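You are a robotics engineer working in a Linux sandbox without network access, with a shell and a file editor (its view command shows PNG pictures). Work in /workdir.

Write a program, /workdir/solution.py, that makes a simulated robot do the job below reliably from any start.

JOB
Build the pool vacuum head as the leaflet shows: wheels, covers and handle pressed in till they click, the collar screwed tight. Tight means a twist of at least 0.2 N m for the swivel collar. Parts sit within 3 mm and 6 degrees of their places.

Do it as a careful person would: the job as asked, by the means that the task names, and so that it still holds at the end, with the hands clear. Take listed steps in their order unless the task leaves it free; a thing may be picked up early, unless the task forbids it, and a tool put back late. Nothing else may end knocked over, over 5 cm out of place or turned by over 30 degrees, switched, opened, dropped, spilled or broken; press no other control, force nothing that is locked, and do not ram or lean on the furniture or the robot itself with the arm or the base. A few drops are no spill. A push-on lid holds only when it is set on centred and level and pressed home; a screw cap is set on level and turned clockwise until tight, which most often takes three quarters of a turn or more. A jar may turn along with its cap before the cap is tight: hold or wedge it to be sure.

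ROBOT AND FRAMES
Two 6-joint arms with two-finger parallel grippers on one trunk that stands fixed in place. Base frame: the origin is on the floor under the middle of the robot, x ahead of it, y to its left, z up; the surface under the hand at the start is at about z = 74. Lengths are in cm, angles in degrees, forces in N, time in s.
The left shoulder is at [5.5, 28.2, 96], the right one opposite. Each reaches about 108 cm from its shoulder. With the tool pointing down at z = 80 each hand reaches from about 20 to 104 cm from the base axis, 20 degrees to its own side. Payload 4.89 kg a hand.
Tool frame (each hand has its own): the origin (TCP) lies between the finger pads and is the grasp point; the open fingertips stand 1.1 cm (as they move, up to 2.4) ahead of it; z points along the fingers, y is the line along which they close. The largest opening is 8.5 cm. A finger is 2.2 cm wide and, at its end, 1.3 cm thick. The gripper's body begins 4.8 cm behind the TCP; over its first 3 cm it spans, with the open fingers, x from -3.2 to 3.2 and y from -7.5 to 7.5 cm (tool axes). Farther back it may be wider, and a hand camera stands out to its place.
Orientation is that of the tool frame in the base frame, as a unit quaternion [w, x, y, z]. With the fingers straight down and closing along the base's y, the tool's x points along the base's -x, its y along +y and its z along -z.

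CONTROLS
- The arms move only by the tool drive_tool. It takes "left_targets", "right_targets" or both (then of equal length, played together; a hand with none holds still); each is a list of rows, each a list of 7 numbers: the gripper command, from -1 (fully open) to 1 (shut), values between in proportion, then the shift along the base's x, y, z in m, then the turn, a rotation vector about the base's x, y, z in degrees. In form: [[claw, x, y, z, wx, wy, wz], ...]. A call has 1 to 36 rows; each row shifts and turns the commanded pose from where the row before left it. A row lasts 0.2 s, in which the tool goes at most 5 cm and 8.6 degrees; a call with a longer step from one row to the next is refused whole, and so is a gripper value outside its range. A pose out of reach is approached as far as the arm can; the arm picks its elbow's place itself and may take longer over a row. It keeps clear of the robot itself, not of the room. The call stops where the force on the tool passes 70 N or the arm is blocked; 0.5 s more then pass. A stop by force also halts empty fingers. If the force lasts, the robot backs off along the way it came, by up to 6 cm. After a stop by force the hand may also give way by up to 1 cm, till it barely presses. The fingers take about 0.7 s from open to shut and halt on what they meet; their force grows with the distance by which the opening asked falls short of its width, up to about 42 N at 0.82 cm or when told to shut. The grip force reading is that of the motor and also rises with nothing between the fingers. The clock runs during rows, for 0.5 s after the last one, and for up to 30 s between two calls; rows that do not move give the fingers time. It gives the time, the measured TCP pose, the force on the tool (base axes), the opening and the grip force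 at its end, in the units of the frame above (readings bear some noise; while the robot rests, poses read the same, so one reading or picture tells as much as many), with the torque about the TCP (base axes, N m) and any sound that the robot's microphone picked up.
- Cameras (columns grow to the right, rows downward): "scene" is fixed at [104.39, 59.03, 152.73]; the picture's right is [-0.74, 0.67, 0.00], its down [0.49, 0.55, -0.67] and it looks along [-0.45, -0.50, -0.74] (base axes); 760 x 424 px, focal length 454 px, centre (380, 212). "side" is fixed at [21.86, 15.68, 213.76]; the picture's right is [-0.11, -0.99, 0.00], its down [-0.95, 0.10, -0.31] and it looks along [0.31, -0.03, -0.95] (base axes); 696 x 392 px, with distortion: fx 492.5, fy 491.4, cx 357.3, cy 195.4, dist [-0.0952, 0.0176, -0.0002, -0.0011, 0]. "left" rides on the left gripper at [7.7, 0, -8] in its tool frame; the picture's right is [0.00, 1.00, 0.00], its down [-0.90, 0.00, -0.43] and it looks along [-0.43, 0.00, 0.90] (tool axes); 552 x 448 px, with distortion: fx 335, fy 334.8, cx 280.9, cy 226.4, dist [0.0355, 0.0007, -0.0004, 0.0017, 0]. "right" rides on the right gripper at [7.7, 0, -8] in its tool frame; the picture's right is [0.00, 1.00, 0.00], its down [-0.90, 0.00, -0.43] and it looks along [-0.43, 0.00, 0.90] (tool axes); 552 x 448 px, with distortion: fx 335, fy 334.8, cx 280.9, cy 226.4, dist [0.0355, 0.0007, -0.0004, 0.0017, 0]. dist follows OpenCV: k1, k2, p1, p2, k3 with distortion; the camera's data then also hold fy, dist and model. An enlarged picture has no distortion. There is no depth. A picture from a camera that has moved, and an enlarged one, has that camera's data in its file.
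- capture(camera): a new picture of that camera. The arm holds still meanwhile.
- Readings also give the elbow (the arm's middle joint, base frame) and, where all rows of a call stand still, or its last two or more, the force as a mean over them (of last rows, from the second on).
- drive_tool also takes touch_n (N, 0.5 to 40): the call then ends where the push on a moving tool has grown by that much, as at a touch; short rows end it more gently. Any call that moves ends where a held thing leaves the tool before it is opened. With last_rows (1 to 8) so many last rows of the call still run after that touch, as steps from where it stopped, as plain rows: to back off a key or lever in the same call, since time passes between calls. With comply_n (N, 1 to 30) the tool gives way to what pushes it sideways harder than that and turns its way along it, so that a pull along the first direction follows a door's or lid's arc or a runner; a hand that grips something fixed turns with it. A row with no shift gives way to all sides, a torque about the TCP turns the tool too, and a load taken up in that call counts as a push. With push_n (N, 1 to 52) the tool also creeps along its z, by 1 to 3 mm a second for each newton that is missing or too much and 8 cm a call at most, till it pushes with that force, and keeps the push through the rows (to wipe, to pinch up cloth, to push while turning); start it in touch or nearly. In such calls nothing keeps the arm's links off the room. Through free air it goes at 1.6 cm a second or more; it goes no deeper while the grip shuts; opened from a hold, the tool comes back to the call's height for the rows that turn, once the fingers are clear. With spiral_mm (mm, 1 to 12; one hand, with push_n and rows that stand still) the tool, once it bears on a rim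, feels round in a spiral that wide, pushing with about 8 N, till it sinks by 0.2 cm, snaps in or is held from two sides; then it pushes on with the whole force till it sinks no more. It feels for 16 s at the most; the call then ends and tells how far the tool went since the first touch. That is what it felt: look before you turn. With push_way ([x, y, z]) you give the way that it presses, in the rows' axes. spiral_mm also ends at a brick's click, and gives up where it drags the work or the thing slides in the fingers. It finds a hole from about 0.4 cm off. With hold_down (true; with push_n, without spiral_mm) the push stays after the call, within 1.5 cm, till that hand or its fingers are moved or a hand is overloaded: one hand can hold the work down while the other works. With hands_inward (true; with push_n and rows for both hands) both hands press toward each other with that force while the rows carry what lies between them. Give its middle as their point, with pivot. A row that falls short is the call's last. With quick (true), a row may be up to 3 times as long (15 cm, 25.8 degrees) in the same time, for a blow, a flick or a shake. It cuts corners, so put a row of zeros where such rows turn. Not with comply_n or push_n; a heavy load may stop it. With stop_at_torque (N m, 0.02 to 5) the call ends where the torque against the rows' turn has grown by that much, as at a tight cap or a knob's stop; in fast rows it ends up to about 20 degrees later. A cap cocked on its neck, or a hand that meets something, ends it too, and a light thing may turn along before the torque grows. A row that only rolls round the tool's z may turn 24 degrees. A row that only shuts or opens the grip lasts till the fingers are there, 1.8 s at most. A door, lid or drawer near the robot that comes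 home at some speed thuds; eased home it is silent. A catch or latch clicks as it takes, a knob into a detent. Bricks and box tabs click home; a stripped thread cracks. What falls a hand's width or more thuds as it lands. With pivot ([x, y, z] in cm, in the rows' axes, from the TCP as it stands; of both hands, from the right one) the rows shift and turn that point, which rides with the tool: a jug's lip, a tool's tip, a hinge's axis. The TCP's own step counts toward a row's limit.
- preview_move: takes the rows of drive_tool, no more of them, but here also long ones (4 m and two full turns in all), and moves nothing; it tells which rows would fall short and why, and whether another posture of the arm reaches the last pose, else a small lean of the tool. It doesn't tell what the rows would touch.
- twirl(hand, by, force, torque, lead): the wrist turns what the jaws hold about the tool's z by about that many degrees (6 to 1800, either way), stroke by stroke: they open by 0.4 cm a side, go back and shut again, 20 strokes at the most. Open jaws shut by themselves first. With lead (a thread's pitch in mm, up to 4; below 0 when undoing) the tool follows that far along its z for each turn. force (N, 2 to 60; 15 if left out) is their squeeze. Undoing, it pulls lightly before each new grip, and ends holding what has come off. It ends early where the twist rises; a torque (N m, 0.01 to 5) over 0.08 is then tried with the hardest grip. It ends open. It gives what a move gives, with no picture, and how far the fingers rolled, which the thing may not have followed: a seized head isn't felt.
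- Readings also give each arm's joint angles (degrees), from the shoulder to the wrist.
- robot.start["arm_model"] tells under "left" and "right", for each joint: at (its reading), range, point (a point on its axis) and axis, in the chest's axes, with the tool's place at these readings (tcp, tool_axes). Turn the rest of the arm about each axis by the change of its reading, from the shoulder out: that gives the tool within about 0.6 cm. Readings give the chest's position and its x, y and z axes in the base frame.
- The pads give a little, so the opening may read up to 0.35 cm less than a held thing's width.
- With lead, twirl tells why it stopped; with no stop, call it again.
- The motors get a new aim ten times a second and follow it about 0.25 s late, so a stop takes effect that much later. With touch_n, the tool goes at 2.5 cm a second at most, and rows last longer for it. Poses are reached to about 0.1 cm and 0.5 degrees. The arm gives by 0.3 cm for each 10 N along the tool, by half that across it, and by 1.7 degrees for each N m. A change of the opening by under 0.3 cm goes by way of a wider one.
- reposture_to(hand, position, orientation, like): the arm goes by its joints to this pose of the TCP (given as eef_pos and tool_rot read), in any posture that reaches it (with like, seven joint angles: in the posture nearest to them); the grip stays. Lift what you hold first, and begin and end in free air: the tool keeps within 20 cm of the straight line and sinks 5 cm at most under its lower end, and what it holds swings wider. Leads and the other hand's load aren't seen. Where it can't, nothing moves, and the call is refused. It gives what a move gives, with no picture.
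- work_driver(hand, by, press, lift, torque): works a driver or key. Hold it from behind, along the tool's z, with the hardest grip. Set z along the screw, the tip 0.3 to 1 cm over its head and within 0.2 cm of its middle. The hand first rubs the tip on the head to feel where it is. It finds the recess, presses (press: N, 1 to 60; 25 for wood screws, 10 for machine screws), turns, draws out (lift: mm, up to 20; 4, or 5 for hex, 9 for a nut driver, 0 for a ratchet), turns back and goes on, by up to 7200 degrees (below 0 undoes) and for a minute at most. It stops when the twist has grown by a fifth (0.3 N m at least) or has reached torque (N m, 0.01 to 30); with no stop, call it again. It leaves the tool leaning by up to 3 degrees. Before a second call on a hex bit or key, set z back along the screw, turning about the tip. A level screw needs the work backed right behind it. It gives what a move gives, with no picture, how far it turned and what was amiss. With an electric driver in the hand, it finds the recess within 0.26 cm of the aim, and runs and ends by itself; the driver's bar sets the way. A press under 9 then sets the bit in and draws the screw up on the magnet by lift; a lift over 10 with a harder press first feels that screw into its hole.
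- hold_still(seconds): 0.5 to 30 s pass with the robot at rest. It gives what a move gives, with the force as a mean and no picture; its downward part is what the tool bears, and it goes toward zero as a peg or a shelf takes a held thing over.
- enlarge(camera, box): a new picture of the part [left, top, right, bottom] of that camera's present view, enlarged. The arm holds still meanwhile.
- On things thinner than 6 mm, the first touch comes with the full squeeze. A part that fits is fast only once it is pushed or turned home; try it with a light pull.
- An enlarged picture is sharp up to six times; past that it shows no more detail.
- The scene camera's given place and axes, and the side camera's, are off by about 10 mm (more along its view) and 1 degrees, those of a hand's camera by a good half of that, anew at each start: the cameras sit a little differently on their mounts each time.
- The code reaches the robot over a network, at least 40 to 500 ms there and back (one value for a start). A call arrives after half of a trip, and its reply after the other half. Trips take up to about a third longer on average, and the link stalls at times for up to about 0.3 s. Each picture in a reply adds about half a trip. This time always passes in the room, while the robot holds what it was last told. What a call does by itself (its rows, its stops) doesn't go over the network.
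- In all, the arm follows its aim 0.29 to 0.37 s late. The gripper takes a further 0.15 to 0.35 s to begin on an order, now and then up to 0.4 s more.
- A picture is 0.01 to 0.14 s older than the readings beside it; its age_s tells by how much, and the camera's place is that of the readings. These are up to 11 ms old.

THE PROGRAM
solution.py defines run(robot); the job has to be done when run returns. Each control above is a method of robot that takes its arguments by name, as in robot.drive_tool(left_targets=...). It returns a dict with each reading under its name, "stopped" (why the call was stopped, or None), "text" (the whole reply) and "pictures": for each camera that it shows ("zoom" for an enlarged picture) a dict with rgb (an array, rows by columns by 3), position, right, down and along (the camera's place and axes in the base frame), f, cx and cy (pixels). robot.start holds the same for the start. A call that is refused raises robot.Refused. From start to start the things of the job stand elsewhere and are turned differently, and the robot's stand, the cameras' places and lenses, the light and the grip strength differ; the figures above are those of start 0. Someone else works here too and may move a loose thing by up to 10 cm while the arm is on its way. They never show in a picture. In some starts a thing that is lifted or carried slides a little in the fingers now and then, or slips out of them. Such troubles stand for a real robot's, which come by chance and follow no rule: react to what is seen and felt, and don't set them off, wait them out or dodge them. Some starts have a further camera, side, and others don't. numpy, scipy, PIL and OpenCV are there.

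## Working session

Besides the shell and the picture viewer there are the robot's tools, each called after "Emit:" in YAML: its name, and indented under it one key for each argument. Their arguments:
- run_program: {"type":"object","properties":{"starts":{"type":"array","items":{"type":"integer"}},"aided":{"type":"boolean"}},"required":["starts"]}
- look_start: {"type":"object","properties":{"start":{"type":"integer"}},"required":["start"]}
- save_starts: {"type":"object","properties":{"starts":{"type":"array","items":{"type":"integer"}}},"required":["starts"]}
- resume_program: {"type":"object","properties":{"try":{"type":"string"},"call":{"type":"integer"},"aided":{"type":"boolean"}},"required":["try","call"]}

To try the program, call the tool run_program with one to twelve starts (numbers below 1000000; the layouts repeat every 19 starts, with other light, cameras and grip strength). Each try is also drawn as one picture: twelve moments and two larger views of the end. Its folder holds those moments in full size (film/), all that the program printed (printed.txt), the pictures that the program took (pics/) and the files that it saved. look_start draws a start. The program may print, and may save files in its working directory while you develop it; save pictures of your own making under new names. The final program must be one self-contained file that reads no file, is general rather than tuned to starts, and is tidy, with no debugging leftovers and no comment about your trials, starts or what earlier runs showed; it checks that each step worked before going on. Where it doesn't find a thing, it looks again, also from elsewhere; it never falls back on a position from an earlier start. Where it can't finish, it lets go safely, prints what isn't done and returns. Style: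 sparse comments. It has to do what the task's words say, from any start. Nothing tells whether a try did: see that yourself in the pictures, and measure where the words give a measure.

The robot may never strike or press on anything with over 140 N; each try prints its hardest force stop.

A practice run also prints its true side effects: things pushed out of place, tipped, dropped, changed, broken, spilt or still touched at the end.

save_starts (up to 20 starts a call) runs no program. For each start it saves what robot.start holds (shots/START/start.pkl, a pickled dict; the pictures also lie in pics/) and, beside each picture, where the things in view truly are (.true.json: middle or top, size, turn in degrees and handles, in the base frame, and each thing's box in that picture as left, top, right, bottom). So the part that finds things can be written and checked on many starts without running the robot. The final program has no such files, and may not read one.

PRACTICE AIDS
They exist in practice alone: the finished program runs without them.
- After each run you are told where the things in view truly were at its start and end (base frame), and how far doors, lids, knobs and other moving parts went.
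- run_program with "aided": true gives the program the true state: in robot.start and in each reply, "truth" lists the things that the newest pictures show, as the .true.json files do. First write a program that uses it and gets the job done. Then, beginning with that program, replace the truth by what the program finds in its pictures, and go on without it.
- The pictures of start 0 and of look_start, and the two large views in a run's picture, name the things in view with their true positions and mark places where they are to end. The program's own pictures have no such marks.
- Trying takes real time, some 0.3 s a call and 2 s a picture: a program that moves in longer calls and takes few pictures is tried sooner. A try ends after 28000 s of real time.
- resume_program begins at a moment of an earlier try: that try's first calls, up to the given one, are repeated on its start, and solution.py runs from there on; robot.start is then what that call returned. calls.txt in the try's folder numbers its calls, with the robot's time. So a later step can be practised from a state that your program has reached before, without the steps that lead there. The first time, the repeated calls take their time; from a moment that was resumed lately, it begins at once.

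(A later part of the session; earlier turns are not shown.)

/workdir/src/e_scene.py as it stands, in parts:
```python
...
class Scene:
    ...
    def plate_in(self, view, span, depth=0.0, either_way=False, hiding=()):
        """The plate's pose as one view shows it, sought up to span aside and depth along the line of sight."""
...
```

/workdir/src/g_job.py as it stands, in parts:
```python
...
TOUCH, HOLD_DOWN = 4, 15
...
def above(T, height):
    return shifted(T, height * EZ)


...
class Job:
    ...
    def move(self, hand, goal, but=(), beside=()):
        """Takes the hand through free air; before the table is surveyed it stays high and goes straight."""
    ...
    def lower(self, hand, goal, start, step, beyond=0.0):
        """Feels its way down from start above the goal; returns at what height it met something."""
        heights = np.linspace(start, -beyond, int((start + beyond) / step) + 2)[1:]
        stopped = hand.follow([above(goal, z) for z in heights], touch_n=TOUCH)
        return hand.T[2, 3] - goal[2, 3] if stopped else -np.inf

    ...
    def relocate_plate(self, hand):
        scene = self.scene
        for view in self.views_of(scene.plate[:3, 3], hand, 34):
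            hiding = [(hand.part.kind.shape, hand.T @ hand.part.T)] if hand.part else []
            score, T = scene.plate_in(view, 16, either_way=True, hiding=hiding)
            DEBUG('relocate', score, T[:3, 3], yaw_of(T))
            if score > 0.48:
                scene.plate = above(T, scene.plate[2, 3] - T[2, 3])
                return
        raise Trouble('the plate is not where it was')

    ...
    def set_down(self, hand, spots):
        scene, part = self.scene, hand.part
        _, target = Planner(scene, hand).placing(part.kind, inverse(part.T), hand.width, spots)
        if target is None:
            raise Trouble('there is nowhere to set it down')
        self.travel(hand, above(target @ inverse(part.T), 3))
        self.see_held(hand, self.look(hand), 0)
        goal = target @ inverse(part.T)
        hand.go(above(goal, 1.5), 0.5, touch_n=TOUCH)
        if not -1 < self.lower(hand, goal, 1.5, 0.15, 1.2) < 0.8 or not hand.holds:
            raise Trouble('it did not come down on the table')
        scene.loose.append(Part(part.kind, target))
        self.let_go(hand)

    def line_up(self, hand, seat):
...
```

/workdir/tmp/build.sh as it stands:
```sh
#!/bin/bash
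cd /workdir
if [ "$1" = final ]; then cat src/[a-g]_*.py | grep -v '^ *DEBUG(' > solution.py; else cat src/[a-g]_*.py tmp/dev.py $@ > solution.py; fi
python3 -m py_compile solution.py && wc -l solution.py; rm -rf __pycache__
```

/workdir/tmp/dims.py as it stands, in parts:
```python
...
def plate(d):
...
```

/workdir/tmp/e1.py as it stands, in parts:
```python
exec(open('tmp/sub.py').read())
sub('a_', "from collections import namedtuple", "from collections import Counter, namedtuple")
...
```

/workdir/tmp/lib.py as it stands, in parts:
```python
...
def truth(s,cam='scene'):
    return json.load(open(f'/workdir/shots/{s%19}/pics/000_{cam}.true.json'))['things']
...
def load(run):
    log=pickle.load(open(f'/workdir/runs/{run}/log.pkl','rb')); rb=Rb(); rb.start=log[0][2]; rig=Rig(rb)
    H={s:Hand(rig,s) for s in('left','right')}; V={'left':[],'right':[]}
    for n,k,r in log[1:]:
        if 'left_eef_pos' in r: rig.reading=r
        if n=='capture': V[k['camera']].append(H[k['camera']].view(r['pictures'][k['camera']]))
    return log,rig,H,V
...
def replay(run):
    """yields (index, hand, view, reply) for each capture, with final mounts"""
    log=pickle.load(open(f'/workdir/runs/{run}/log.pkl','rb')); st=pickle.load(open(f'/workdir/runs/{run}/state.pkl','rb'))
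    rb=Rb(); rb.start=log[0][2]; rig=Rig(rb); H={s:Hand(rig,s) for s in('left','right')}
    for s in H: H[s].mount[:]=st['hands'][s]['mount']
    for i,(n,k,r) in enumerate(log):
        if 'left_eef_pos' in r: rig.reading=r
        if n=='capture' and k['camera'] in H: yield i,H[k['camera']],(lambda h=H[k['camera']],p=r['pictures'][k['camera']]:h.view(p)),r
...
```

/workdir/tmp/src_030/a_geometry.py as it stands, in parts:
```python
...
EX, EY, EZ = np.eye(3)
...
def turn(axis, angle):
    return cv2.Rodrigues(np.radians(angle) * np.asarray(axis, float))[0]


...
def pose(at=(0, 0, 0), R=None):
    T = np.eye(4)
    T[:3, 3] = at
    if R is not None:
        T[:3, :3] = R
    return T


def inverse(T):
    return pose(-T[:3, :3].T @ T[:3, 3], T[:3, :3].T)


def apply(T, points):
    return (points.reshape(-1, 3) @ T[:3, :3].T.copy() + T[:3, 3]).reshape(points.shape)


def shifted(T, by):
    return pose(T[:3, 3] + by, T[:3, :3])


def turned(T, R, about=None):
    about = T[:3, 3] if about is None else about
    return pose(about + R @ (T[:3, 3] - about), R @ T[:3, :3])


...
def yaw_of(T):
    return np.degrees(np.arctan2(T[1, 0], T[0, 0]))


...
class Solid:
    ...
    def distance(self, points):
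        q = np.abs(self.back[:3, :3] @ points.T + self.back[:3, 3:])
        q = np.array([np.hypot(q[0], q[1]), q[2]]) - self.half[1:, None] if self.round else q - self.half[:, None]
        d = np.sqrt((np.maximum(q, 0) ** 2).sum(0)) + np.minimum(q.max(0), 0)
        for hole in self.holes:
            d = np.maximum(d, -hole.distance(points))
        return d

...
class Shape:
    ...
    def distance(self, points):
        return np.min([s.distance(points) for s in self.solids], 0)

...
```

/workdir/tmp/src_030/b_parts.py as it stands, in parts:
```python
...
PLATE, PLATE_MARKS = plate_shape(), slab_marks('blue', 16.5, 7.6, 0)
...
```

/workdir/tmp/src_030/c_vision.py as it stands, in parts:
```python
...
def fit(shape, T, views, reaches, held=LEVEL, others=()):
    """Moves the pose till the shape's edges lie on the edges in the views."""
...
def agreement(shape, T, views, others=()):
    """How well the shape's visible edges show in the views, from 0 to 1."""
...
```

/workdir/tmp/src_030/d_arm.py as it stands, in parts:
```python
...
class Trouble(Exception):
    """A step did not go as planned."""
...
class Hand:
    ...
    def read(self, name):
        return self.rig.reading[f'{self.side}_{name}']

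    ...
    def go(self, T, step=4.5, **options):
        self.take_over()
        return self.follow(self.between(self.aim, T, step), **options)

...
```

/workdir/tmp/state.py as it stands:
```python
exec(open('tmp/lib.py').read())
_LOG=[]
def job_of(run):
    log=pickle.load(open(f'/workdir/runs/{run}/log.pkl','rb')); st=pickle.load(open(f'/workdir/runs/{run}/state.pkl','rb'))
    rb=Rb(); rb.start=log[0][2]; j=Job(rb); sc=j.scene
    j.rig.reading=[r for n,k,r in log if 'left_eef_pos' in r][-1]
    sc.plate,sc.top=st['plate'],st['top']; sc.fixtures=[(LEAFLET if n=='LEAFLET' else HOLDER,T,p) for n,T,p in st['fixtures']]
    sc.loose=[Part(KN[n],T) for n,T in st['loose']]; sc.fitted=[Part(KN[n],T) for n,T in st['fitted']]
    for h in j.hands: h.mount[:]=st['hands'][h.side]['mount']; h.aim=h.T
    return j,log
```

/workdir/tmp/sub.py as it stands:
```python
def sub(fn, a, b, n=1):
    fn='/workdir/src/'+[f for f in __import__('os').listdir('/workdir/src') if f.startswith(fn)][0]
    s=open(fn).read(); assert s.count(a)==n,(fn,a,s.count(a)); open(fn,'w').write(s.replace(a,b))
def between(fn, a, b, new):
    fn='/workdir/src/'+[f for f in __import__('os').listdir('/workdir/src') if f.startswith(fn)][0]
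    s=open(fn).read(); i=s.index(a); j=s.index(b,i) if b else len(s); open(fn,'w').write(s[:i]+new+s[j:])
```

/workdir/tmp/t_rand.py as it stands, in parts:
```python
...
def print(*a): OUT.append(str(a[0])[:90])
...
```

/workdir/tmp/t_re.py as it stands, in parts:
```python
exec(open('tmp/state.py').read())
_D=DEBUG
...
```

View /workdir/tmp/sheet.png

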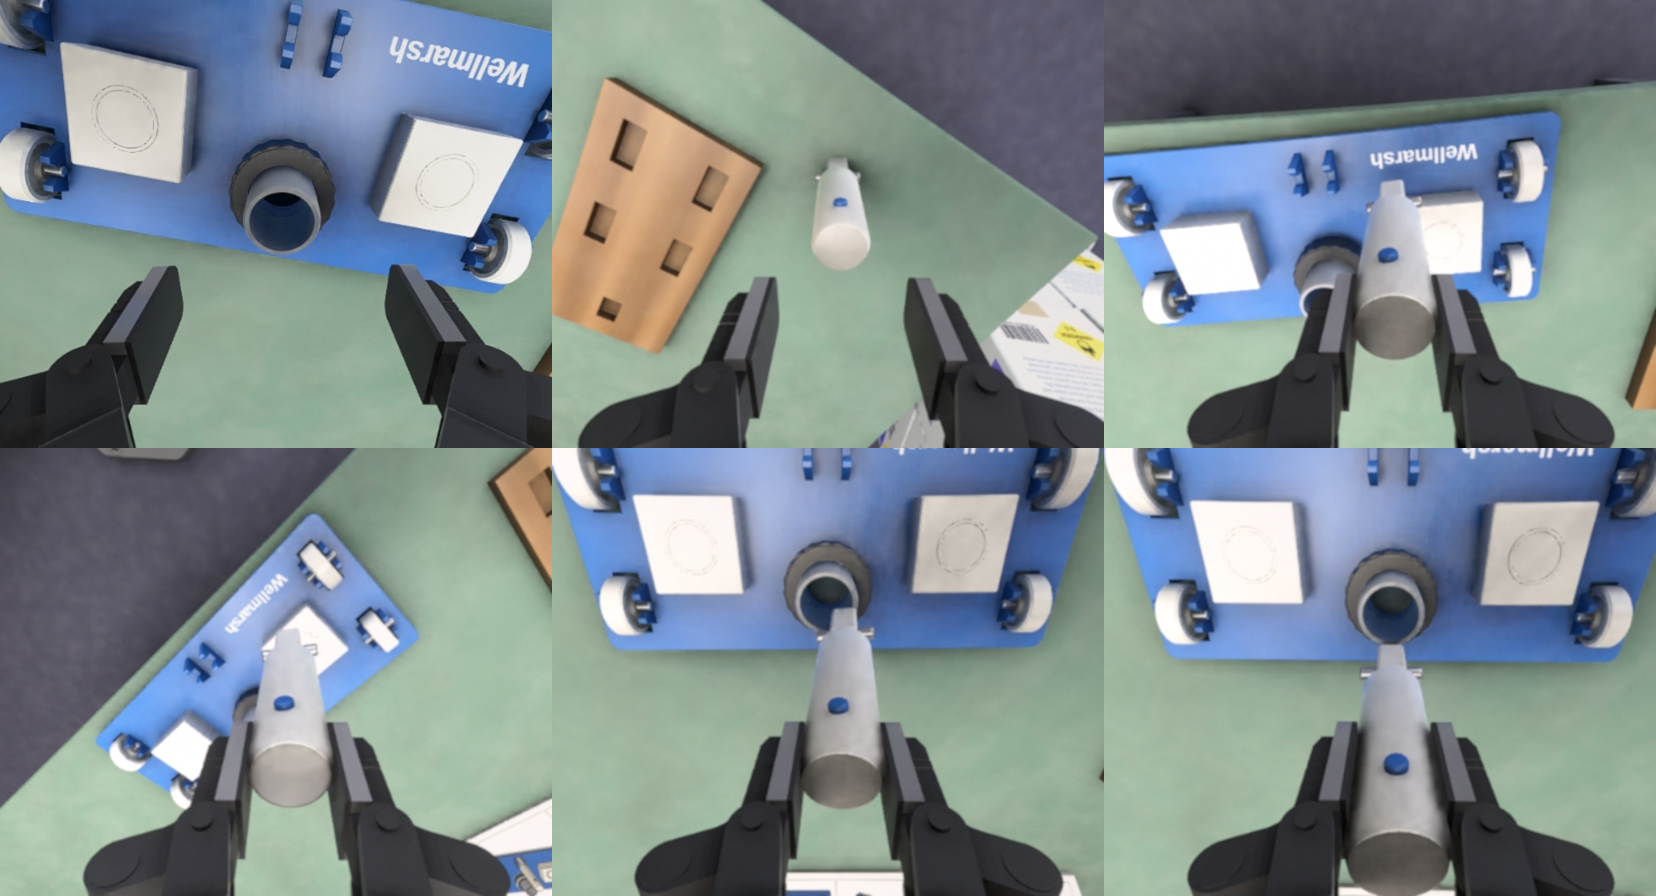

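```bash
cd /workdir && sed -n '20,60p' tmp/lib.py | head -30; cat > tmp/e4.py <<'EOF'
exec(open('tmp/state.py').read())
DEBUG=lambda *a:0
for run in sys.argv[1:]:
    j,log=job_of(run); sc=j.scene; s=int(run.split('start')[1]); n=[i for i,(n,k,r) in enumerate(log) if n=='capture'][15]
    P=[t for t in truth(s) if 'plate' in t['name']][0]
    T=pose([*P['centre'][:2],sc.plate[2,3]],turn(EZ,P['yaw']))
    V=[mk() for i,h,mk,r in replay(run) if i<=n]; V=V[:4]+V[8:12]
    T=fit(PLATE,T,V,(0.4,0.2,0.1)); F=turned(T,turn(EZ,180))
    a=np.array([[agreement(PLATE,U,[v]) for v in V] for U in (T,F)])
    print(run,'true',a[0].round(2),'gain',(a[0]-a[1]).round(2),flush=True)
EOF
ls runs | grep "^03[012]" | awk 'NR%2' | head -18 | xargs -n9 -P2 python3 tmp/e4.py
```

```text
    Image.fromarray(out).save(name)
def load(run):
    log=pickle.load(open(f'/workdir/runs/{run}/log.pkl','rb')); rb=Rb(); rb.start=log[0][2]; rig=Rig(rb)
    H={s:Hand(rig,s) for s in('left','right')}; V={'left':[],'right':[]}
    for n,k,r in log[1:]:
        if 'left_eef_pos' in r: rig.reading=r
        if n=='capture': V[k['camera']].append(H[k['camera']].view(r['pictures'][k['camera']]))
    return log,rig,H,V
def calibrated(run):
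    fn=f'/workdir/tmp/cal_{run}.pkl'; log,rig,H,V=load(run)
    if os.path.exists(fn): m,T=pickle.load(open(fn,'rb'))
    else:
        tr=[x for x in log[0][2]['truth'] if 'plate' in x['name']][0]; near=pose([*tr['centre'][:2],75.4],turn(EZ,tr['yaw']))
        for s in V: T=calibrate(PLATE,[plate_in(v,near) for v in V[s][:4]],V[s][:4])
        m={s:H[s].mount for s in H}; pickle.dump((m,T),open(fn,'wb'))
    for s in H:
        H[s].mount[:]=m[s]
        for v in V[s]: v.update()
    return log,rig,H,V,T
def painted(v):
    c=v.colours; im=np.zeros(v.smooth.shape,'u1')
    for k,col in dict(table=(0,90,0),blue=(0,0,255),wood=(160,90,0),grey=(130,130,130),white=(255,255,255)).items(): im[c[k]]=col
    return im
def DEBUG(*a): print(*[np.round(x,2) if isinstance(x,(np.ndarray,float,np.floating)) else x for x in a])
NAMES={'wheel':'wheel','weight':'weight','cover':'cover','swivel':'swivel','collar':'collar','handle':'handle'}
def compare(scene,things):
    out=[]
    for t in things:
        n=t['name'].split()[-1]
        if n not in NAMES: continue
031_start2052 true [0.76 0.75 0.65 0.67 0.78 0.73 0.64 0.71] gain [0.23 0.24 0.18 0.16 0.25 0.23 0.16 0.17]
030_start2034 true [0.57 0.59 0.5  0.57 0.76 0.77 0.68 0.75] gain [0.18 0.18 0.15 0.16 0.24 0.24 0.15 0.17]
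031_start2054 true [0.66 0.69 0.58 0.65 0.73 0.76 0.63 0.77] gain [0.19 0.27 0.17 0.18 0.21 0.25 0.16 0.19]
030_start2036 true [0.58 0.63 0.59 0.54 0.72 0.77 0.65 0.73] gain [0.17 0.24 0.17 0.16 0.22 0.23 0.15 0.18]
031_start2056 true [0.49 0.6  0.43 0.59 0.68 0.64 0.6  0.61] gain [0.15 0.2  0.1  0.15 0.21 0.24 0.16 0.14]
030_start2038 true [0.62 0.63 0.62 0.6  0.73 0.78 0.68 0.77] gain [0.19 0.2  0.15 0.15 0.21 0.25 0.16 0.22]
032_start2058 true [0.68 0.66 0.65 0.67 0.69 0.69 0.65 0.71] gain [0.22 0.26 0.18 0.18 0.22 0.21 0.14 0.21]
030_start2040 true [0.71 0.79 0.67 0.73 0.75 0.73 0.64 0.66] gain [0.19 0.26 0.14 0.22 0.2  0.24 0.14 0.18]
032_start2060 true [0.65 0.66 0.57 0.69 0.73 0.72 0.63 0.75] gain [0.19 0.22 0.15 0.18 0.22 0.23 0.16 0.19]
030_start2042 true [0.72 0.66 0.56 0.72 0.66 0.63 0.57 0.68] gain [0.23 0.22 0.17 0.18 0.19 0.24 0.13 0.15]
032_start2062 true [0.66 0.64 0.57 0.67 0.74 0.7  0.62 0.72] gain [0.19 0.2  0.15 0.18 0.22 0.24 0.17 0.17]
030_start2044 true [0.67 0.77 0.68 0.71 0.61 0.7  0.58 0.65] gain [0.2  0.25 0.19 0.19 0.18 0.23 0.14 0.2 ]
032_start2064 true [0.65 0.69 0.71 0.76 0.67 0.72 0.63 0.67] gain [0.21 0.22 0.19 0.22 0.22 0.26 0.15 0.19]
031_start2046 true [0.74 0.75 0.66 0.7  0.62 0.63 0.6  0.59] gain [0.2  0.21 0.17 0.16 0.19 0.2  0.16 0.18]
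032_start2066 true [0.63 0.61 0.63 0.65 0.74 0.75 0.66 0.74] gain [0.19 0.22 0.16 0.19 0.22 0.23 0.16 0.2 ]
031_start2048 true [0.68 0.71 0.58 0.68 0.78 0.77 0.66 0.76] gain [0.19 0.24 0.15 0.18 0.24 0.24 0.17 0.19]
032_start2068 true [0.7  0.68 0.6  0.71 0.69 0.69 0.64 0.72] gain [0.22 0.2  0.15 0.18 0.21 0.25 0.16 0.19]
031_start2050 true [0.64 0.64 0.56 0.56 0.7  0.72 0.64 0.69] gain [0.18 0.21 0.15 0.17 0.21 0.2  0.16 0.17]
```

```bash
cd /workdir && python3 - <<'EOF'
import pickle,numpy as np
np.set_printoptions(suppress=True,linewidth=170,precision=3)
log=pickle.load(open('runs/032_start2069/log.pkl','rb'))
for i in range(117,124):
    n,k,r=log[i]
    print(i,n,{a:(len(b) if isinstance(b,list) else b) for a,b in k.items()},np.round(r.get('left_eef_pos',[0]),1),r.get('left_tool_rot'),r.get('refused'))
    if 'refused' in r: print(np.array(k['left_targets'])[:4])
EOF
```

```text
117 drive_tool {'left_targets': 25} [67.1 36.1 79.7] [-0.501, -0.001, 0.866, 0.0] None
118 capture {'camera': 'left'} [0] None None
119 drive_tool {'left_targets': 5, 'touch_n': 4} [67.1 36.1 78.3] [-0.624, 0.0, 0.781, 0.0] None
120 drive_tool {'left_targets': 19, 'touch_n': 4} [0] None row 1 steps farther than a row can; nothing moved
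[[ 1.     0.001 -0.    -0.01  -0.002 11.266  0.036]
 [ 1.     0.     0.    -0.001  0.     0.     0.   ]
 [ 1.     0.     0.    -0.001  0.     0.     0.   ]
 [ 1.     0.     0.    -0.001  0.     0.     0.   ]]
121 hold_still {'seconds': 0.5} [67.1 36.1 78.3] [-0.624, 0.0, 0.782, -0.001] None
122 drive_tool {'left_targets': 7} [69.3 36.1 80. ] [-0.238, -0.001, 0.971, 0.0] None
123 capture {'camera': 'left'} [0] None None
```

```bash
cd /workdir && cat > tmp/e.py <<'EOF'
exec(open('tmp/sub.py').read())
sub('g','''scene.plate_in(view, 16, either_way=True, hiding=hiding)''','''scene.plate_in(view, 16, hiding=hiding)''')
sub('g','''        goal = target @ inverse(part.T)
        hand.go(above(goal, 1.5), 0.5, touch_n=TOUCH)
        if not -1 < self.lower(hand, goal, 1.5, 0.15, 1.2) < 0.8 or not hand.holds:
            raise Trouble('it did not come down on the table')
''','''        goal = target @ inverse(part.T)
        if np.linalg.norm((goal - hand.T)[:3, :3]) > 0.3:
            raise Trouble('it has turned in the fingers')
        if (hand.go(above(goal, 1.5), 0.5, touch_n=TOUCH) or not -1 < self.lower(hand, goal, 1.5, 0.15, 1.2) < 0.8
                or not hand.holds):
            raise Trouble('it did not come down on the table')
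''')
EOF
python3 tmp/e.py; tmp/build.sh; grep -B1 "^relocate" runs/0[123]*/debug.txt | cut -c1-130 | tail -30; cat tmp/resume.py; grep -n "^23[0-9]" runs/032_start2065/calls.txt | cut -c1-100
```

```text
1860 solution.py
runs/012_start5/debug.txt:relocate 0.41 [ 65.58 -21.52  75.44] -94.4
runs/012_start5/debug.txt:relocate 0.46 [ 65.57 -21.5   75.47] -94.5
runs/012_start5/debug.txt:relocate 0.38 [ 65.57 -21.53  75.47] -94.44
runs/012_start5/debug.txt:relocate 0.33 [ 65.55 -21.8   75.45] -94.5
runs/012_start5/debug.txt:relocate 0.31 [ 65.55 -21.7   75.48] -94.41
--
runs/012_start5/debug.txt-  plate 0.22 [-0.63  0.31 -0.  ] -2.84
runs/012_start5/debug.txt:relocate 0.41 [ 65.59 -21.49  75.45] -94.42
runs/012_start5/debug.txt:relocate 0.46 [ 65.57 -21.52  75.46] -94.49
runs/012_start5/debug.txt:relocate 0.38 [ 65.58 -21.55  75.46] -94.48
runs/012_start5/debug.txt:relocate 0.39 [ 65.58 -21.5   75.44] -94.48
runs/012_start5/debug.txt:relocate 0.31 [ 65.55 -21.71  75.48] -94.43
--
runs/013_start6/debug.txt-  plate 0.31 [-0.83  0.28  0.01] -4.87
runs/013_start6/debug.txt:relocate 0.7 [75.06 -6.57 75.39] -97.85
--
runs/013_start8/debug.txt-  plate 0.2 [-0.27  0.24 -0.  ] -3.98
runs/013_start8/debug.txt:relocate 0.7 [68.11 -2.7  75.41] -100.54
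--
runs/014_start14/debug.txt-  plate 0.21 [0.77 0.99 0.01] -1.89
runs/014_start14/debug.txt:relocate 0.74 [73.82 -8.55 75.35] -95.01
--
runs/014_start6/debug.txt-  plate 0.23 [-0.5   0.09 -0.  ] -4.49
runs/014_start6/debug.txt:relocate 0.68 [75.25 -6.67 75.43] -99.26
--
runs/016_start36/debug.txt-  plate 0.23 [-1.   -0.02  0.  ] -4.15
runs/016_start36/debug.txt:relocate 0.7 [49.96 -3.22 75.42] -94.37
--
runs/032_start2065/debug.txt-  plate 0.23 [-1.25 -1.09  0.  ] 5.1
runs/032_start2065/debug.txt:relocate 0.69 [ 57.85 -12.06  75.43] 91.56


def restore(robot, run):
    log = _pickle.load(open(f'/workdir/runs/{run}/log.pkl', 'rb')); st = _pickle.load(open(f'/workdir/runs/{run}/state.pkl', 'rb'))
    now = robot.start; robot.start = log[0][2]; job = Job(robot); job.rig.reading = now if 'left_eef_pos' in now else [r for n, k, r in log if 'left_eef_pos' in r][-1]
    K = {k.name: k for k in KINDS}; sc = job.scene
    sc.plate, sc.top = st['plate'], st['top']; sc.fixtures = [(globals()[n], T, p) for n, T, p in st['fixtures']]
    sc.loose = [Part(K[n], T) for n, T in st['loose']]; sc.fitted = [Part(K[n], T) for n, T in st['fitted']]
    for h in job.hands:
        d = st['hands'][h.side]; h.mount[:] = d['mount']; h.opening, h.aim, h.width = d['opening'], d['aim'], d['width']
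        h.part = d['part'] and Part(K[d['part'][0]], d['part'][1])
        if h.side == st['mover']: job.rig.mover = h
    return job
def rep(h, tag, r=None):
    r = r or h.rig.reading
    _print(tag, 't', r['t'], h.T[:3, 3].round(2), 'yaw %.1f' % lean_and_yaw(h.T)[1], 'F', h.read('ft_force'), 'M', h.read('ft_torque'), 'gap', h.gap, r.get('heard') or '', (r['stopped'] or '')[:200])
def tr(h):
    r = h.rig.call('capture', camera=h.side)
    _print('   truth', [(t['name'].split()[-1], t['centre'], t['yaw'], t['tilt']) for t in r['truth'] if t['name'].split()[-1] in ('collar', 'plate', 'swivel')])
230:230 582.7 s drive_tool
231:231 585.1 s drive_tool
232:232 585.3 s capture
233:233 586.8 s drive_tool
234:234 590.2 s drive_tool
235:235 592.6 s drive_tool
236:236 598.4 s drive_tool
237:237 598.6 s capture
238:238 601.0 s drive_tool
239:239 601.3 s capture
```

```bash
cd /workdir && cat > tmp/ex12.py <<'EOF'


_rng = None
def _displace(job, tag, p):
    global _rng
    if _rng is None: _rng = np.random.default_rng(int(abs(job.scene.plate[0, 3] * 1e4)))
    if _rng.random() > p: return np.eye(4)
    old = job.scene.plate
    for _ in range(30):
        new = turned(shifted(old, turn(EZ, _rng.uniform(0, 360)) @ EX * _rng.uniform(3, 10)), turn(EZ, _rng.uniform(-15, 15)))
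        others = [apply(T, s.skin) for s, T, _ in job.scene.fixtures] + [apply(q.T, q.kind.shape.skin) for q in job.scene.loose]
        if PLATE.distance(apply(inverse(new), np.vstack(others))).min() > 0.3:
            job.scene.plate = new
            DEBUG('DISPLACED', tag, (new - old)[:2, 3], yaw_of(new @ inverse(old)), 'call', len(_LOG))
            return new @ inverse(old)
    return np.eye(4)
_pick, _line_up, _inspect, _tighten, _hold = Job.pick, Job.line_up, Job.inspect, Job.tighten, Job.hold_plate
def pick(s, plan): _pick(s, plan); _displace(s, 'picked', 0.2)
def line_up(s, h, seat):
    g = _line_up(s, h, seat); D = _displace(s, 'lined', 0.15)
    if not np.allclose(D, np.eye(4)): s.move(h, above(D @ g, h.T[2, 3] - g[2, 3]))
    return D @ g
def inspect(s, h, seat): _displace(s, 'inspect', 0.12); _inspect(s, h, seat)
def tighten(s): _displace(s, 'tighten', 0.4); _tighten(s)
def hold_plate(s, h, b): _displace(s, 'hold', 0.3); _hold(s, h, b)
Job.pick, Job.line_up, Job.inspect, Job.tighten, Job.hold_plate = pick, line_up, inspect, tighten, hold_plate
EOF
tmp/build.sh tmp/ex12.py
```

```text
1886 solution.py
```

Emit:
run_program:
  starts: [2,5,7,8,10,13]
  aided: true

```text
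start 2: the program ran to its end; ended at 807 s after 330 calls; force stops 0; side effects: none; picture: runs/033_start2/film.png
truly, at the start (base frame, cm): vacuum plate middle [73.9, -3.1, 75.8], turned -92.0 degrees; steel weight middle [70.7, -42.5, 74.9], turned 121.0 degrees; steel weight middle [62.3, -25.4, 74.9], turned 28.0 degrees; steel weight middle [87.2, -46.9, 74.9], turned -138.0 degrees; steel weight middle [70.2, -23.5, 74.9], turned -178.0 degrees; hose swivel middle [93.7, 0.4, 76.0], turned 13.0 degrees; vacuum wheel middle [79.9, 37.1, 76.0], turned -107.0 degrees; vacuum wheel middle [60.1, 21.9, 76.0], turned -51.0 degrees; vacuum wheel middle [87.3, -6.5, 76.0], turned 93.0 degrees; vacuum wheel middle [95.5, 12.5, 76.0], turned 16.0 degrees; weight cover middle [80.1, -31.2, 75.1], turned -139.0 degrees; weight cover middle [68.6, -34.9, 75.1], turned 4.0 degrees; swivel collar middle [90.5, -33.7, 74.9], turned 108.0 degrees; pole handle middle [72.2, 32.6, 79.9], turned -124.0 degrees; parts holder middle [78.8, 21.0, 74.6], turned -90.0 degrees
truly, at the end (base frame, cm): vacuum plate middle [71.8, -10.5, 75.8], turned -94.0 degrees; steel weight middle [72.5, -18.9, 76.3], turned 87.0 degrees; steel weight middle [73.5, -2.3, 76.3], turned 86.0 degrees; steel weight middle [71.3, -2.0, 76.3], turned -93.0 degrees; steel weight middle [70.2, -18.7, 76.3], turned 86.0 degrees; hose swivel middle [74.4, -10.6, 78.5], turned 10.0 degrees; vacuum wheel middle [74.9, -24.7, 76.1], turned -94.0 degrees; vacuum wheel middle [76.8, 3.2, 76.1], turned 86.0 degrees; vacuum wheel middle [66.9, -24.2, 76.1], turned 86.0 degrees; vacuum wheel middle [68.8, 3.8, 76.1], turned 86.0 degrees; weight cover middle [71.3, -18.7, 76.6],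 turned -94.0 degrees; weight cover middle [72.4, -2.2, 76.6], turned -4.0 degrees; swivel collar middle [74.4, -10.6, 76.7], turned -75.0 degrees; pole handle middle [66.6, -10.1, 81.3], turned -94.0 degrees
fitting the wheel: the fingers did not close on it
fitting the wheel: this grasp does not reach the seat
The vacuum head is built.
calls 331 cpu 99 wall 1379 t 807.3

start 5: the program ran to its end; ended at 599 s after 255 calls; force stops 0; side effects: none; picture: runs/033_start5/film.png
truly, at the start (base frame, cm): vacuum plate middle [66.3, -21.8, 75.8], turned -90.0 degrees; steel weight middle [60.3, -58.0, 74.9], turned 24.0 degrees; steel weight middle [85.7, -27.1, 74.9], turned -164.0 degrees; steel weight middle [55.7, -24.7, 74.9], turned -110.0 degrees; steel weight middle [61.5, -45.0, 74.9], turned 131.0 degrees; hose swivel middle [97.0, -23.6, 76.0], turned 69.0 degrees; vacuum wheel middle [74.3, 20.9, 76.0], turned 15.0 degrees; vacuum wheel middle [79.0, -3.9, 76.0], turned 12.0 degrees; vacuum wheel middle [58.9, 2.6, 76.0], turned -20.0 degrees; vacuum wheel middle [90.2, -4.6, 76.0], turned -53.0 degrees; weight cover middle [90.7, -36.2, 75.1], turned 170.0 degrees; weight cover middle [83.4, -57.9, 75.1], turned -2.0 degrees; swivel collar middle [82.2, -19.1, 74.9], turned -136.0 degrees; pole handle middle [81.3, -33.5, 79.9], turned -129.0 degrees; parts holder middle [73.8, 6.0, 74.6], turned -90.0 degrees
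truly, at the end (base frame, cm): vacuum plate middle [66.0, -21.9, 75.8], turned -91.0 degrees; steel weight middle [67.2, -13.6, 76.3], turned 90.0 degrees; steel weight middle [67.0, -30.2, 76.3], turned 90.0 degrees; steel weight middle [65.1, -13.6, 76.3], turned -90.0 degrees; steel weight middle [64.8, -30.2, 76.3], turned 90.0 degrees; hose swivel middle [68.6, -22.0, 78.5], turned 68.0 degrees; vacuum wheel middle [62.2, -7.8, 76.1], turned 89.0 degrees; vacuum wheel middle [61.9, -35.8, 76.1], turned 89.0 degrees; vacuum wheel middle [69.9, -35.9, 76.1], turned -91.0 degrees; vacuum wheel middle [70.2, -7.9, 76.1], turned -91.0 degrees; weight cover middle [65.9, -30.2, 76.6], turned 89.0 degrees; weight cover middle [66.1, -13.6, 76.6], turned -1.0 degrees; swivel collar middle [68.6, -21.9, 76.7], turned 46.0 degrees; pole handle middle [60.8, -21.8, 81.3], turned -91.0 degrees
The vacuum head is built.
calls 256 cpu 49 wall 1094 t 599.4

start 7: the program ran to its end; ended at 678 s after 276 calls; force stops 0; side effects: none; picture: runs/033_start7/film.png
truly, at the start (base frame, cm): vacuum plate middle [66.6, 10.8, 75.8], turned 78.0 degrees; steel weight middle [89.1, 6.9, 74.9], turned 168.0 degrees; steel weight middle [59.6, -16.9, 74.9], turned 8.0 degrees; steel weight middle [89.3, -11.5, 74.9], turned 82.0 degrees; steel weight middle [64.8, -26.8, 74.9], turned -68.0 degrees; hose swivel middle [94.0, 43.1, 76.0], turned -146.0 degrees; vacuum wheel middle [93.5, 27.7, 76.0], turned -146.0 degrees; vacuum wheel middle [92.5, 13.1, 76.0], turned 86.0 degrees; vacuum wheel middle [58.7, 40.1, 76.0], turned 180.0 degrees; vacuum wheel middle [85.2, 25.2, 76.0], turned 128.0 degrees; weight cover middle [82.9, -2.2, 75.1],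 turned -108.0 degrees; weight cover middle [71.4, -13.9, 75.1], turned -133.0 degrees; swivel collar middle [93.0, -0.9, 74.9], turned 100.0 degrees; pole handle middle [61.9, 47.2, 79.9], turned -66.0 degrees; parts holder middle [73.8, 36.0, 74.6], turned -90.0 degrees
truly, at the end (base frame, cm): vacuum plate middle [65.3, 10.6, 75.8], turned 75.0 degrees; steel weight middle [64.3, 2.3, 76.3], turned 75.0 degrees; steel weight middle [66.4, 19.0, 76.3], turned 76.0 degrees; steel weight middle [68.5, 18.3, 76.3], turned 76.0 degrees; steel weight middle [62.2, 2.9, 76.3], turned -104.0 degrees; hose swivel middle [62.8, 11.3, 78.5], turned -159.0 degrees; vacuum wheel middle [57.9, -1.9, 76.1], turned -106.0 degrees; vacuum wheel middle [65.1, 25.2, 76.1], turned 75.0 degrees; vacuum wheel middle [72.8, 23.1, 76.1], turned 75.0 degrees; vacuum wheel middle [65.6, -4.0, 76.1], turned -105.0 degrees; weight cover middle [67.5, 18.6, 76.6], turned -105.0 degrees; weight cover middle [63.2, 2.6, 76.6], turned -105.0 degrees; swivel collar middle [62.8, 11.3, 76.7], turned -77.0 degrees; pole handle middle [70.4, 9.3, 81.3], turned -105.0 degrees
tightening the collar: the other hand missed the plate
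tightening the collar: the other hand missed the plate
The vacuum head is built.
calls 277 cpu 45 wall 945 t 677.7

start 8: the program ran to its end; ended at 627 s after 282 calls; force stops 0; side effects: none; picture: runs/033_start8/film.png
truly, at the start (base frame, cm): vacuum plate middle [68.8, -2.8, 75.8], turned -94.0 degrees; steel weight middle [57.8, -25.5, 74.9], turned 129.0 degrees; steel weight middle [56.6, -19.6, 74.9], turned 125.0 degrees; steel weight middle [81.5, -14.8, 74.9], turned -114.0 degrees; steel weight middle [89.9, -26.1, 74.9], turned 60.0 degrees; hose swivel middle [90.5, -0.6, 76.0], turned 146.0 degrees; vacuum wheel middle [58.5, 28.8, 76.0], turned 19.0 degrees; vacuum wheel middle [67.5, 40.0, 76.0], turned -150.0 degrees; vacuum wheel middle [58.4, 18.9, 76.0], turned -120.0 degrees; vacuum wheel middle [88.4, 18.1, 76.0], turned 160.0 degrees; weight cover middle [92.9, -17.7, 75.1], turned 93.0 degrees; weight cover middle [62.8, -44.7, 75.1], turned 172.0 degrees; swivel collar middle [75.2, -28.2, 74.9], turned 129.0 degrees; pole handle middle [94.9, 8.2, 79.9], turned -106.0 degrees; parts holder middle [73.8, 26.0, 74.6], turned -90.0 degrees
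truly, at the end (base frame, cm): vacuum plate middle [68.1, -2.7, 75.8], turned -96.0 degrees; steel weight middle [68.3, -11.1, 76.3], turned 84.0 degrees; steel weight middle [66.2, -10.9, 76.3], turned 84.0 degrees; steel weight middle [67.9, 5.7, 76.3], turned -96.0 degrees; steel weight middle [70.1, 5.4, 76.3], turned 84.0 degrees; hose swivel middle [70.7, -3.0, 78.5], turned 138.0 degrees; vacuum wheel middle [73.7, 10.8, 76.1], turned 84.0 degrees; vacuum wheel middle [62.6, -16.2, 76.1], turned -96.0 degrees; vacuum wheel middle [70.6, -17.1, 76.1], turned -96.0 degrees; vacuum wheel middle [65.7, 11.6, 76.1], turned 83.0 degrees; weight cover middle [67.2, -11.0, 76.6], turned 84.0 degrees; weight cover middle [69.1, 5.5, 76.6], turned 174.0 degrees; swivel collar middle [70.7, -3.0, 76.7], turned -57.0 degrees; pole handle middle [63.0, -2.2, 81.3], turned -97.0 degrees
fitting the wheel: the right hand did not get through: stopped in row 26 (right hand): the held thing left the tool; the commanded pose is now the measured one
fitting the wheel: it is not where it was
The vacuum head is built.
calls 283 cpu 53 wall 976 t 627.2

start 10: the program ran to its end; ended at 606 s after 266 calls; force stops 0; side effects: none; picture: runs/033_start10/film.png
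truly, at the start (base frame, cm): vacuum plate middle [72.7, 5.7, 75.8], turned -89.0 degrees; steel weight middle [74.4, -37.5, 74.9], turned 152.0 degrees; steel weight middle [76.1, -21.1, 74.9], turned 132.0 degrees; steel weight middle [86.1, -20.7, 74.9], turned 115.0 degrees; steel weight middle [90.1, -26.8, 74.9], turned -47.0 degrees; hose swivel middle [85.1, 16.3, 76.0], turned 107.0 degrees; vacuum wheel middle [83.6, 48.9, 76.0], turned 85.0 degrees; vacuum wheel middle [93.7, 20.4, 76.0], turned 25.0 degrees; vacuum wheel middle [67.5, 26.6, 76.0], turned 170.0 degrees; vacuum wheel middle [75.6, 48.6, 76.0], turned -120.0 degrees; weight cover middle [91.5, -1.9, 75.1], turned 49.0 degrees; weight cover middle [101.1, -13.7, 75.1], turned -104.0 degrees; swivel collar middle [94.6, 7.2, 74.9], turned 86.0 degrees; pole handle middle [63.8, 36.3, 79.9], turned -92.0 degrees; parts holder middle [78.8, 36.0, 74.6], turned -90.0 degrees
truly, at the end (base frame, cm): vacuum plate middle [73.8, 1.7, 75.8], turned -94.0 degrees; steel weight middle [73.2, 10.1, 76.3], turned 86.0 degrees; steel weight middle [75.5, 9.9, 76.3], turned 86.0 degrees; steel weight middle [74.3, -6.6, 76.3], turned 87.0 degrees; steel weight middle [72.1, -6.6, 76.3], turned -93.0 degrees; hose swivel middle [76.4, 1.5, 78.5], turned 104.0 degrees; vacuum wheel middle [70.7, 15.9, 76.1], turned 86.0 degrees; vacuum wheel middle [78.7, 15.4, 76.1], turned 86.0 degrees; vacuum wheel middle [68.9, -12.0, 76.1], turned 86.0 degrees; vacuum wheel middle [76.9, -12.5, 76.1], turned -94.0 degrees; weight cover middle [74.3, 10.0, 76.6], turned 86.0 degrees; weight cover middle [73.3, -6.6, 76.6], turned 176.0 degrees; swivel collar middle [76.4, 1.5, 76.7], turned -95.0 degrees;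 pole handle middle [68.6, 2.0, 81.3], turned -93.0 degrees
The vacuum head is built.
calls 267 cpu 46 wall 1008 t 606.1

start 13: the program ran to its end; ended at 593 s after 253 calls; force stops 0; side effects: none; picture: runs/033_start13/film.png
truly, at the start (base frame, cm): vacuum plate middle [59.2, -7.6, 75.8], turned -91.0 degrees; steel weight middle [62.6, -52.5, 74.9], turned -168.0 degrees; steel weight middle [68.1, -32.9, 74.9], turned -115.0 degrees; steel weight middle [75.5, -27.8, 74.9], turned 113.0 degrees; steel weight middle [75.0, -35.1, 74.9], turned 159.0 degrees; hose swivel middle [80.4, -8.7, 76.0], turned -110.0 degrees; vacuum wheel middle [54.9, 17.4, 76.0], turned -122.0 degrees; vacuum wheel middle [65.1, 32.1, 76.0], turned -178.0 degrees; vacuum wheel middle [73.7, 0.5, 76.0], turned -174.0 degrees; vacuum wheel middle [71.6, 32.7, 76.0], turned -94.0 degrees; weight cover middle [85.1, -29.7, 75.1], turned -131.0 degrees; weight cover middle [82.9, -39.8, 75.1], turned -14.0 degrees; swivel collar middle [87.0, -19.1, 74.9], turned -7.0 degrees; pole handle middle [55.6, 31.5, 79.9], turned 122.0 degrees; parts holder middle [68.8, 21.0, 74.6], turned -90.0 degrees
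truly, at the end (base frame, cm): vacuum plate middle [59.0, -7.7, 75.8], turned -92.0 degrees; steel weight middle [60.4, 0.6, 76.3], turned -92.0 degrees; steel weight middle [58.2, 0.7, 76.3], turned -91.0 degrees; steel weight middle [57.6, -15.9, 76.3], turned 87.0 degrees; steel weight middle [59.8, -16.0, 76.3], turned 87.0 degrees; hose swivel middle [61.6, -7.8, 78.5], turned -112.0 degrees; vacuum wheel middle [62.4, -21.8, 76.1], turned -92.0 degrees; vacuum wheel middle [63.5, 6.2, 76.1], turned 86.0 degrees; vacuum wheel middle [54.4, -21.5, 76.1], turned -92.0 degrees; vacuum wheel middle [55.5, 6.5, 76.1], turned -92.0 degrees; weight cover middle [59.3, 0.6, 76.6], turned -92.0 degrees; weight cover middle [58.6, -16.0, 76.6], turned -2.0 degrees; swivel collar middle [61.6, -7.8, 76.7], turned -155.0 degrees; pole handle middle [53.8, -7.5, 81.3], turned 89.0 degrees
The vacuum head is built.
calls 254 cpu 47 wall 1117 t 593.2
```

```bash
cd /workdir && ls && cat tmp/build.sh && wc -l src/* && ls runs | tail -5 && grep -h "DISPLACED\|relocate" runs/033_*/debug.txt | head -50
```

```text
base.py
pics
runs
shots
solution.py
src
start0
tmp
#!/bin/bash
cd /workdir
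if [ "$1" = final ]; then cat src/[a-g]_*.py | grep -v '^ *DEBUG(' > solution.py; else cat src/[a-g]_*.py tmp/dev.py $@ > solution.py; fi
python3 -m py_compile solution.py && wc -l solution.py; rm -rf __pycache__
  216 src/a_geometry.py
  143 src/b_parts.py
  246 src/c_vision.py
  208 src/d_arm.py
  233 src/e_scene.py
  225 src/f_plan.py
  548 src/g_job.py
 1819 total
033_start13
033_start2
033_start5
033_start7
033_start8
DISPLACED picked [-6.82 -0.31] -1.58 call 43
relocate 0.68 [74.42  3.11 75.43] -90.3
DISPLACED lined [-0.44 -3.9 ] 10.64 call 49
relocate 0.75 [74.36  3.1  75.45] -90.39
DISPLACED picked [-4.88 -3.99] 4.54 call 72
relocate 0.68 [73.67  1.7  75.44] -91.69
DISPLACED inspect [-5.7  0.7] 2.03 call 131
relocate 0.6 [73.56  1.74 75.42] -91.5
DISPLACED picked [-4.44 -1.59] 6.3 call 141
relocate 0.63 [73.56  1.83 75.43] -91.56
DISPLACED inspect [-1.64 -7.25] -13.44 call 198
relocate 0.64 [73.41  1.7  75.42] -91.84
DISPLACED inspect [-5.76  0.09] -4.76 call 232
relocate 0.62 [73.34  1.62 75.44] -91.66
DISPLACED inspect [ 4.05 -1.57] 10.68 call 48
relocate 0.74 [59.21 -7.6  75.39] -91.02
DISPLACED picked [3.23 1.35] 4.9 call 58
relocate 0.75 [59.21 -7.6  75.39] -91.01
DISPLACED inspect [4.1  1.11] -9.55 call 94
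relocate 0.78 [59.21 -7.72 75.41] -91.19
DISPLACED lined [-4.57 -6.93] 7.14 call 106
relocate 0.64 [59.23 -7.74 75.39] -91.36
DISPLACED lined [2.55 3.55] -0.4 call 200
relocate 0.69 [59.23 -7.69 75.41] -91.22
DISPLACED lined [ 6.   -2.19] -8.79 call 240
relocate 0.67 [59.04 -7.77 75.42] -92.23
DISPLACED picked [-8.38 -0.22] 14.35 call 56
relocate 0.59 [ 72.29 -10.48  75.44] -92.0
DISPLACED picked [-6.43  2.25] 0.0 call 162
relocate 0.65 [ 72.37 -10.47  75.46] -91.91
DISPLACED lined [2.63 4.44] -8.42 call 181
relocate 0.73 [ 72.32 -10.4   75.45] -92.15
DISPLACED picked [6.63 2.09] 1.2 call 199
relocate 0.71 [ 72.28 -10.39  75.46] -92.22
DISPLACED picked [3.   2.72] -13.36 call 239
relocate 0.74 [ 72.32 -10.41  75.47] -92.06
DISPLACED picked [4.67 5.26] -12.14 call 255
relocate 0.72 [ 72.35 -10.31  75.48] -91.99
DISPLACED lined [-2.06 -5.8 ] 13.05 call 285
relocate 0.57 [ 72.3  -10.41  75.47] -92.24
DISPLACED picked [ 4.92 -3.54] 2.29 call 42
relocate 0.73 [ 66.3  -21.79  75.38] -90.08
DISPLACED inspect [ 2.69 -2.7 ] 10.01 call 138
relocate 0.71 [ 66.39 -21.85  75.38] -89.74
DISPLACED inspect [ 2.11 -2.95] 3.92 call 154
relocate 0.71 [ 66.34 -21.84  75.38] -89.65
DISPLACED lined [4.6  4.17] -0.31 call 166
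relocate 0.75 [ 66.31 -21.79  75.4 ] -89.62
DISPLACED inspect [-3.12 -1.73] 4.01 call 204
relocate 0.63 [ 66.38 -21.81  75.39] -89.56
```

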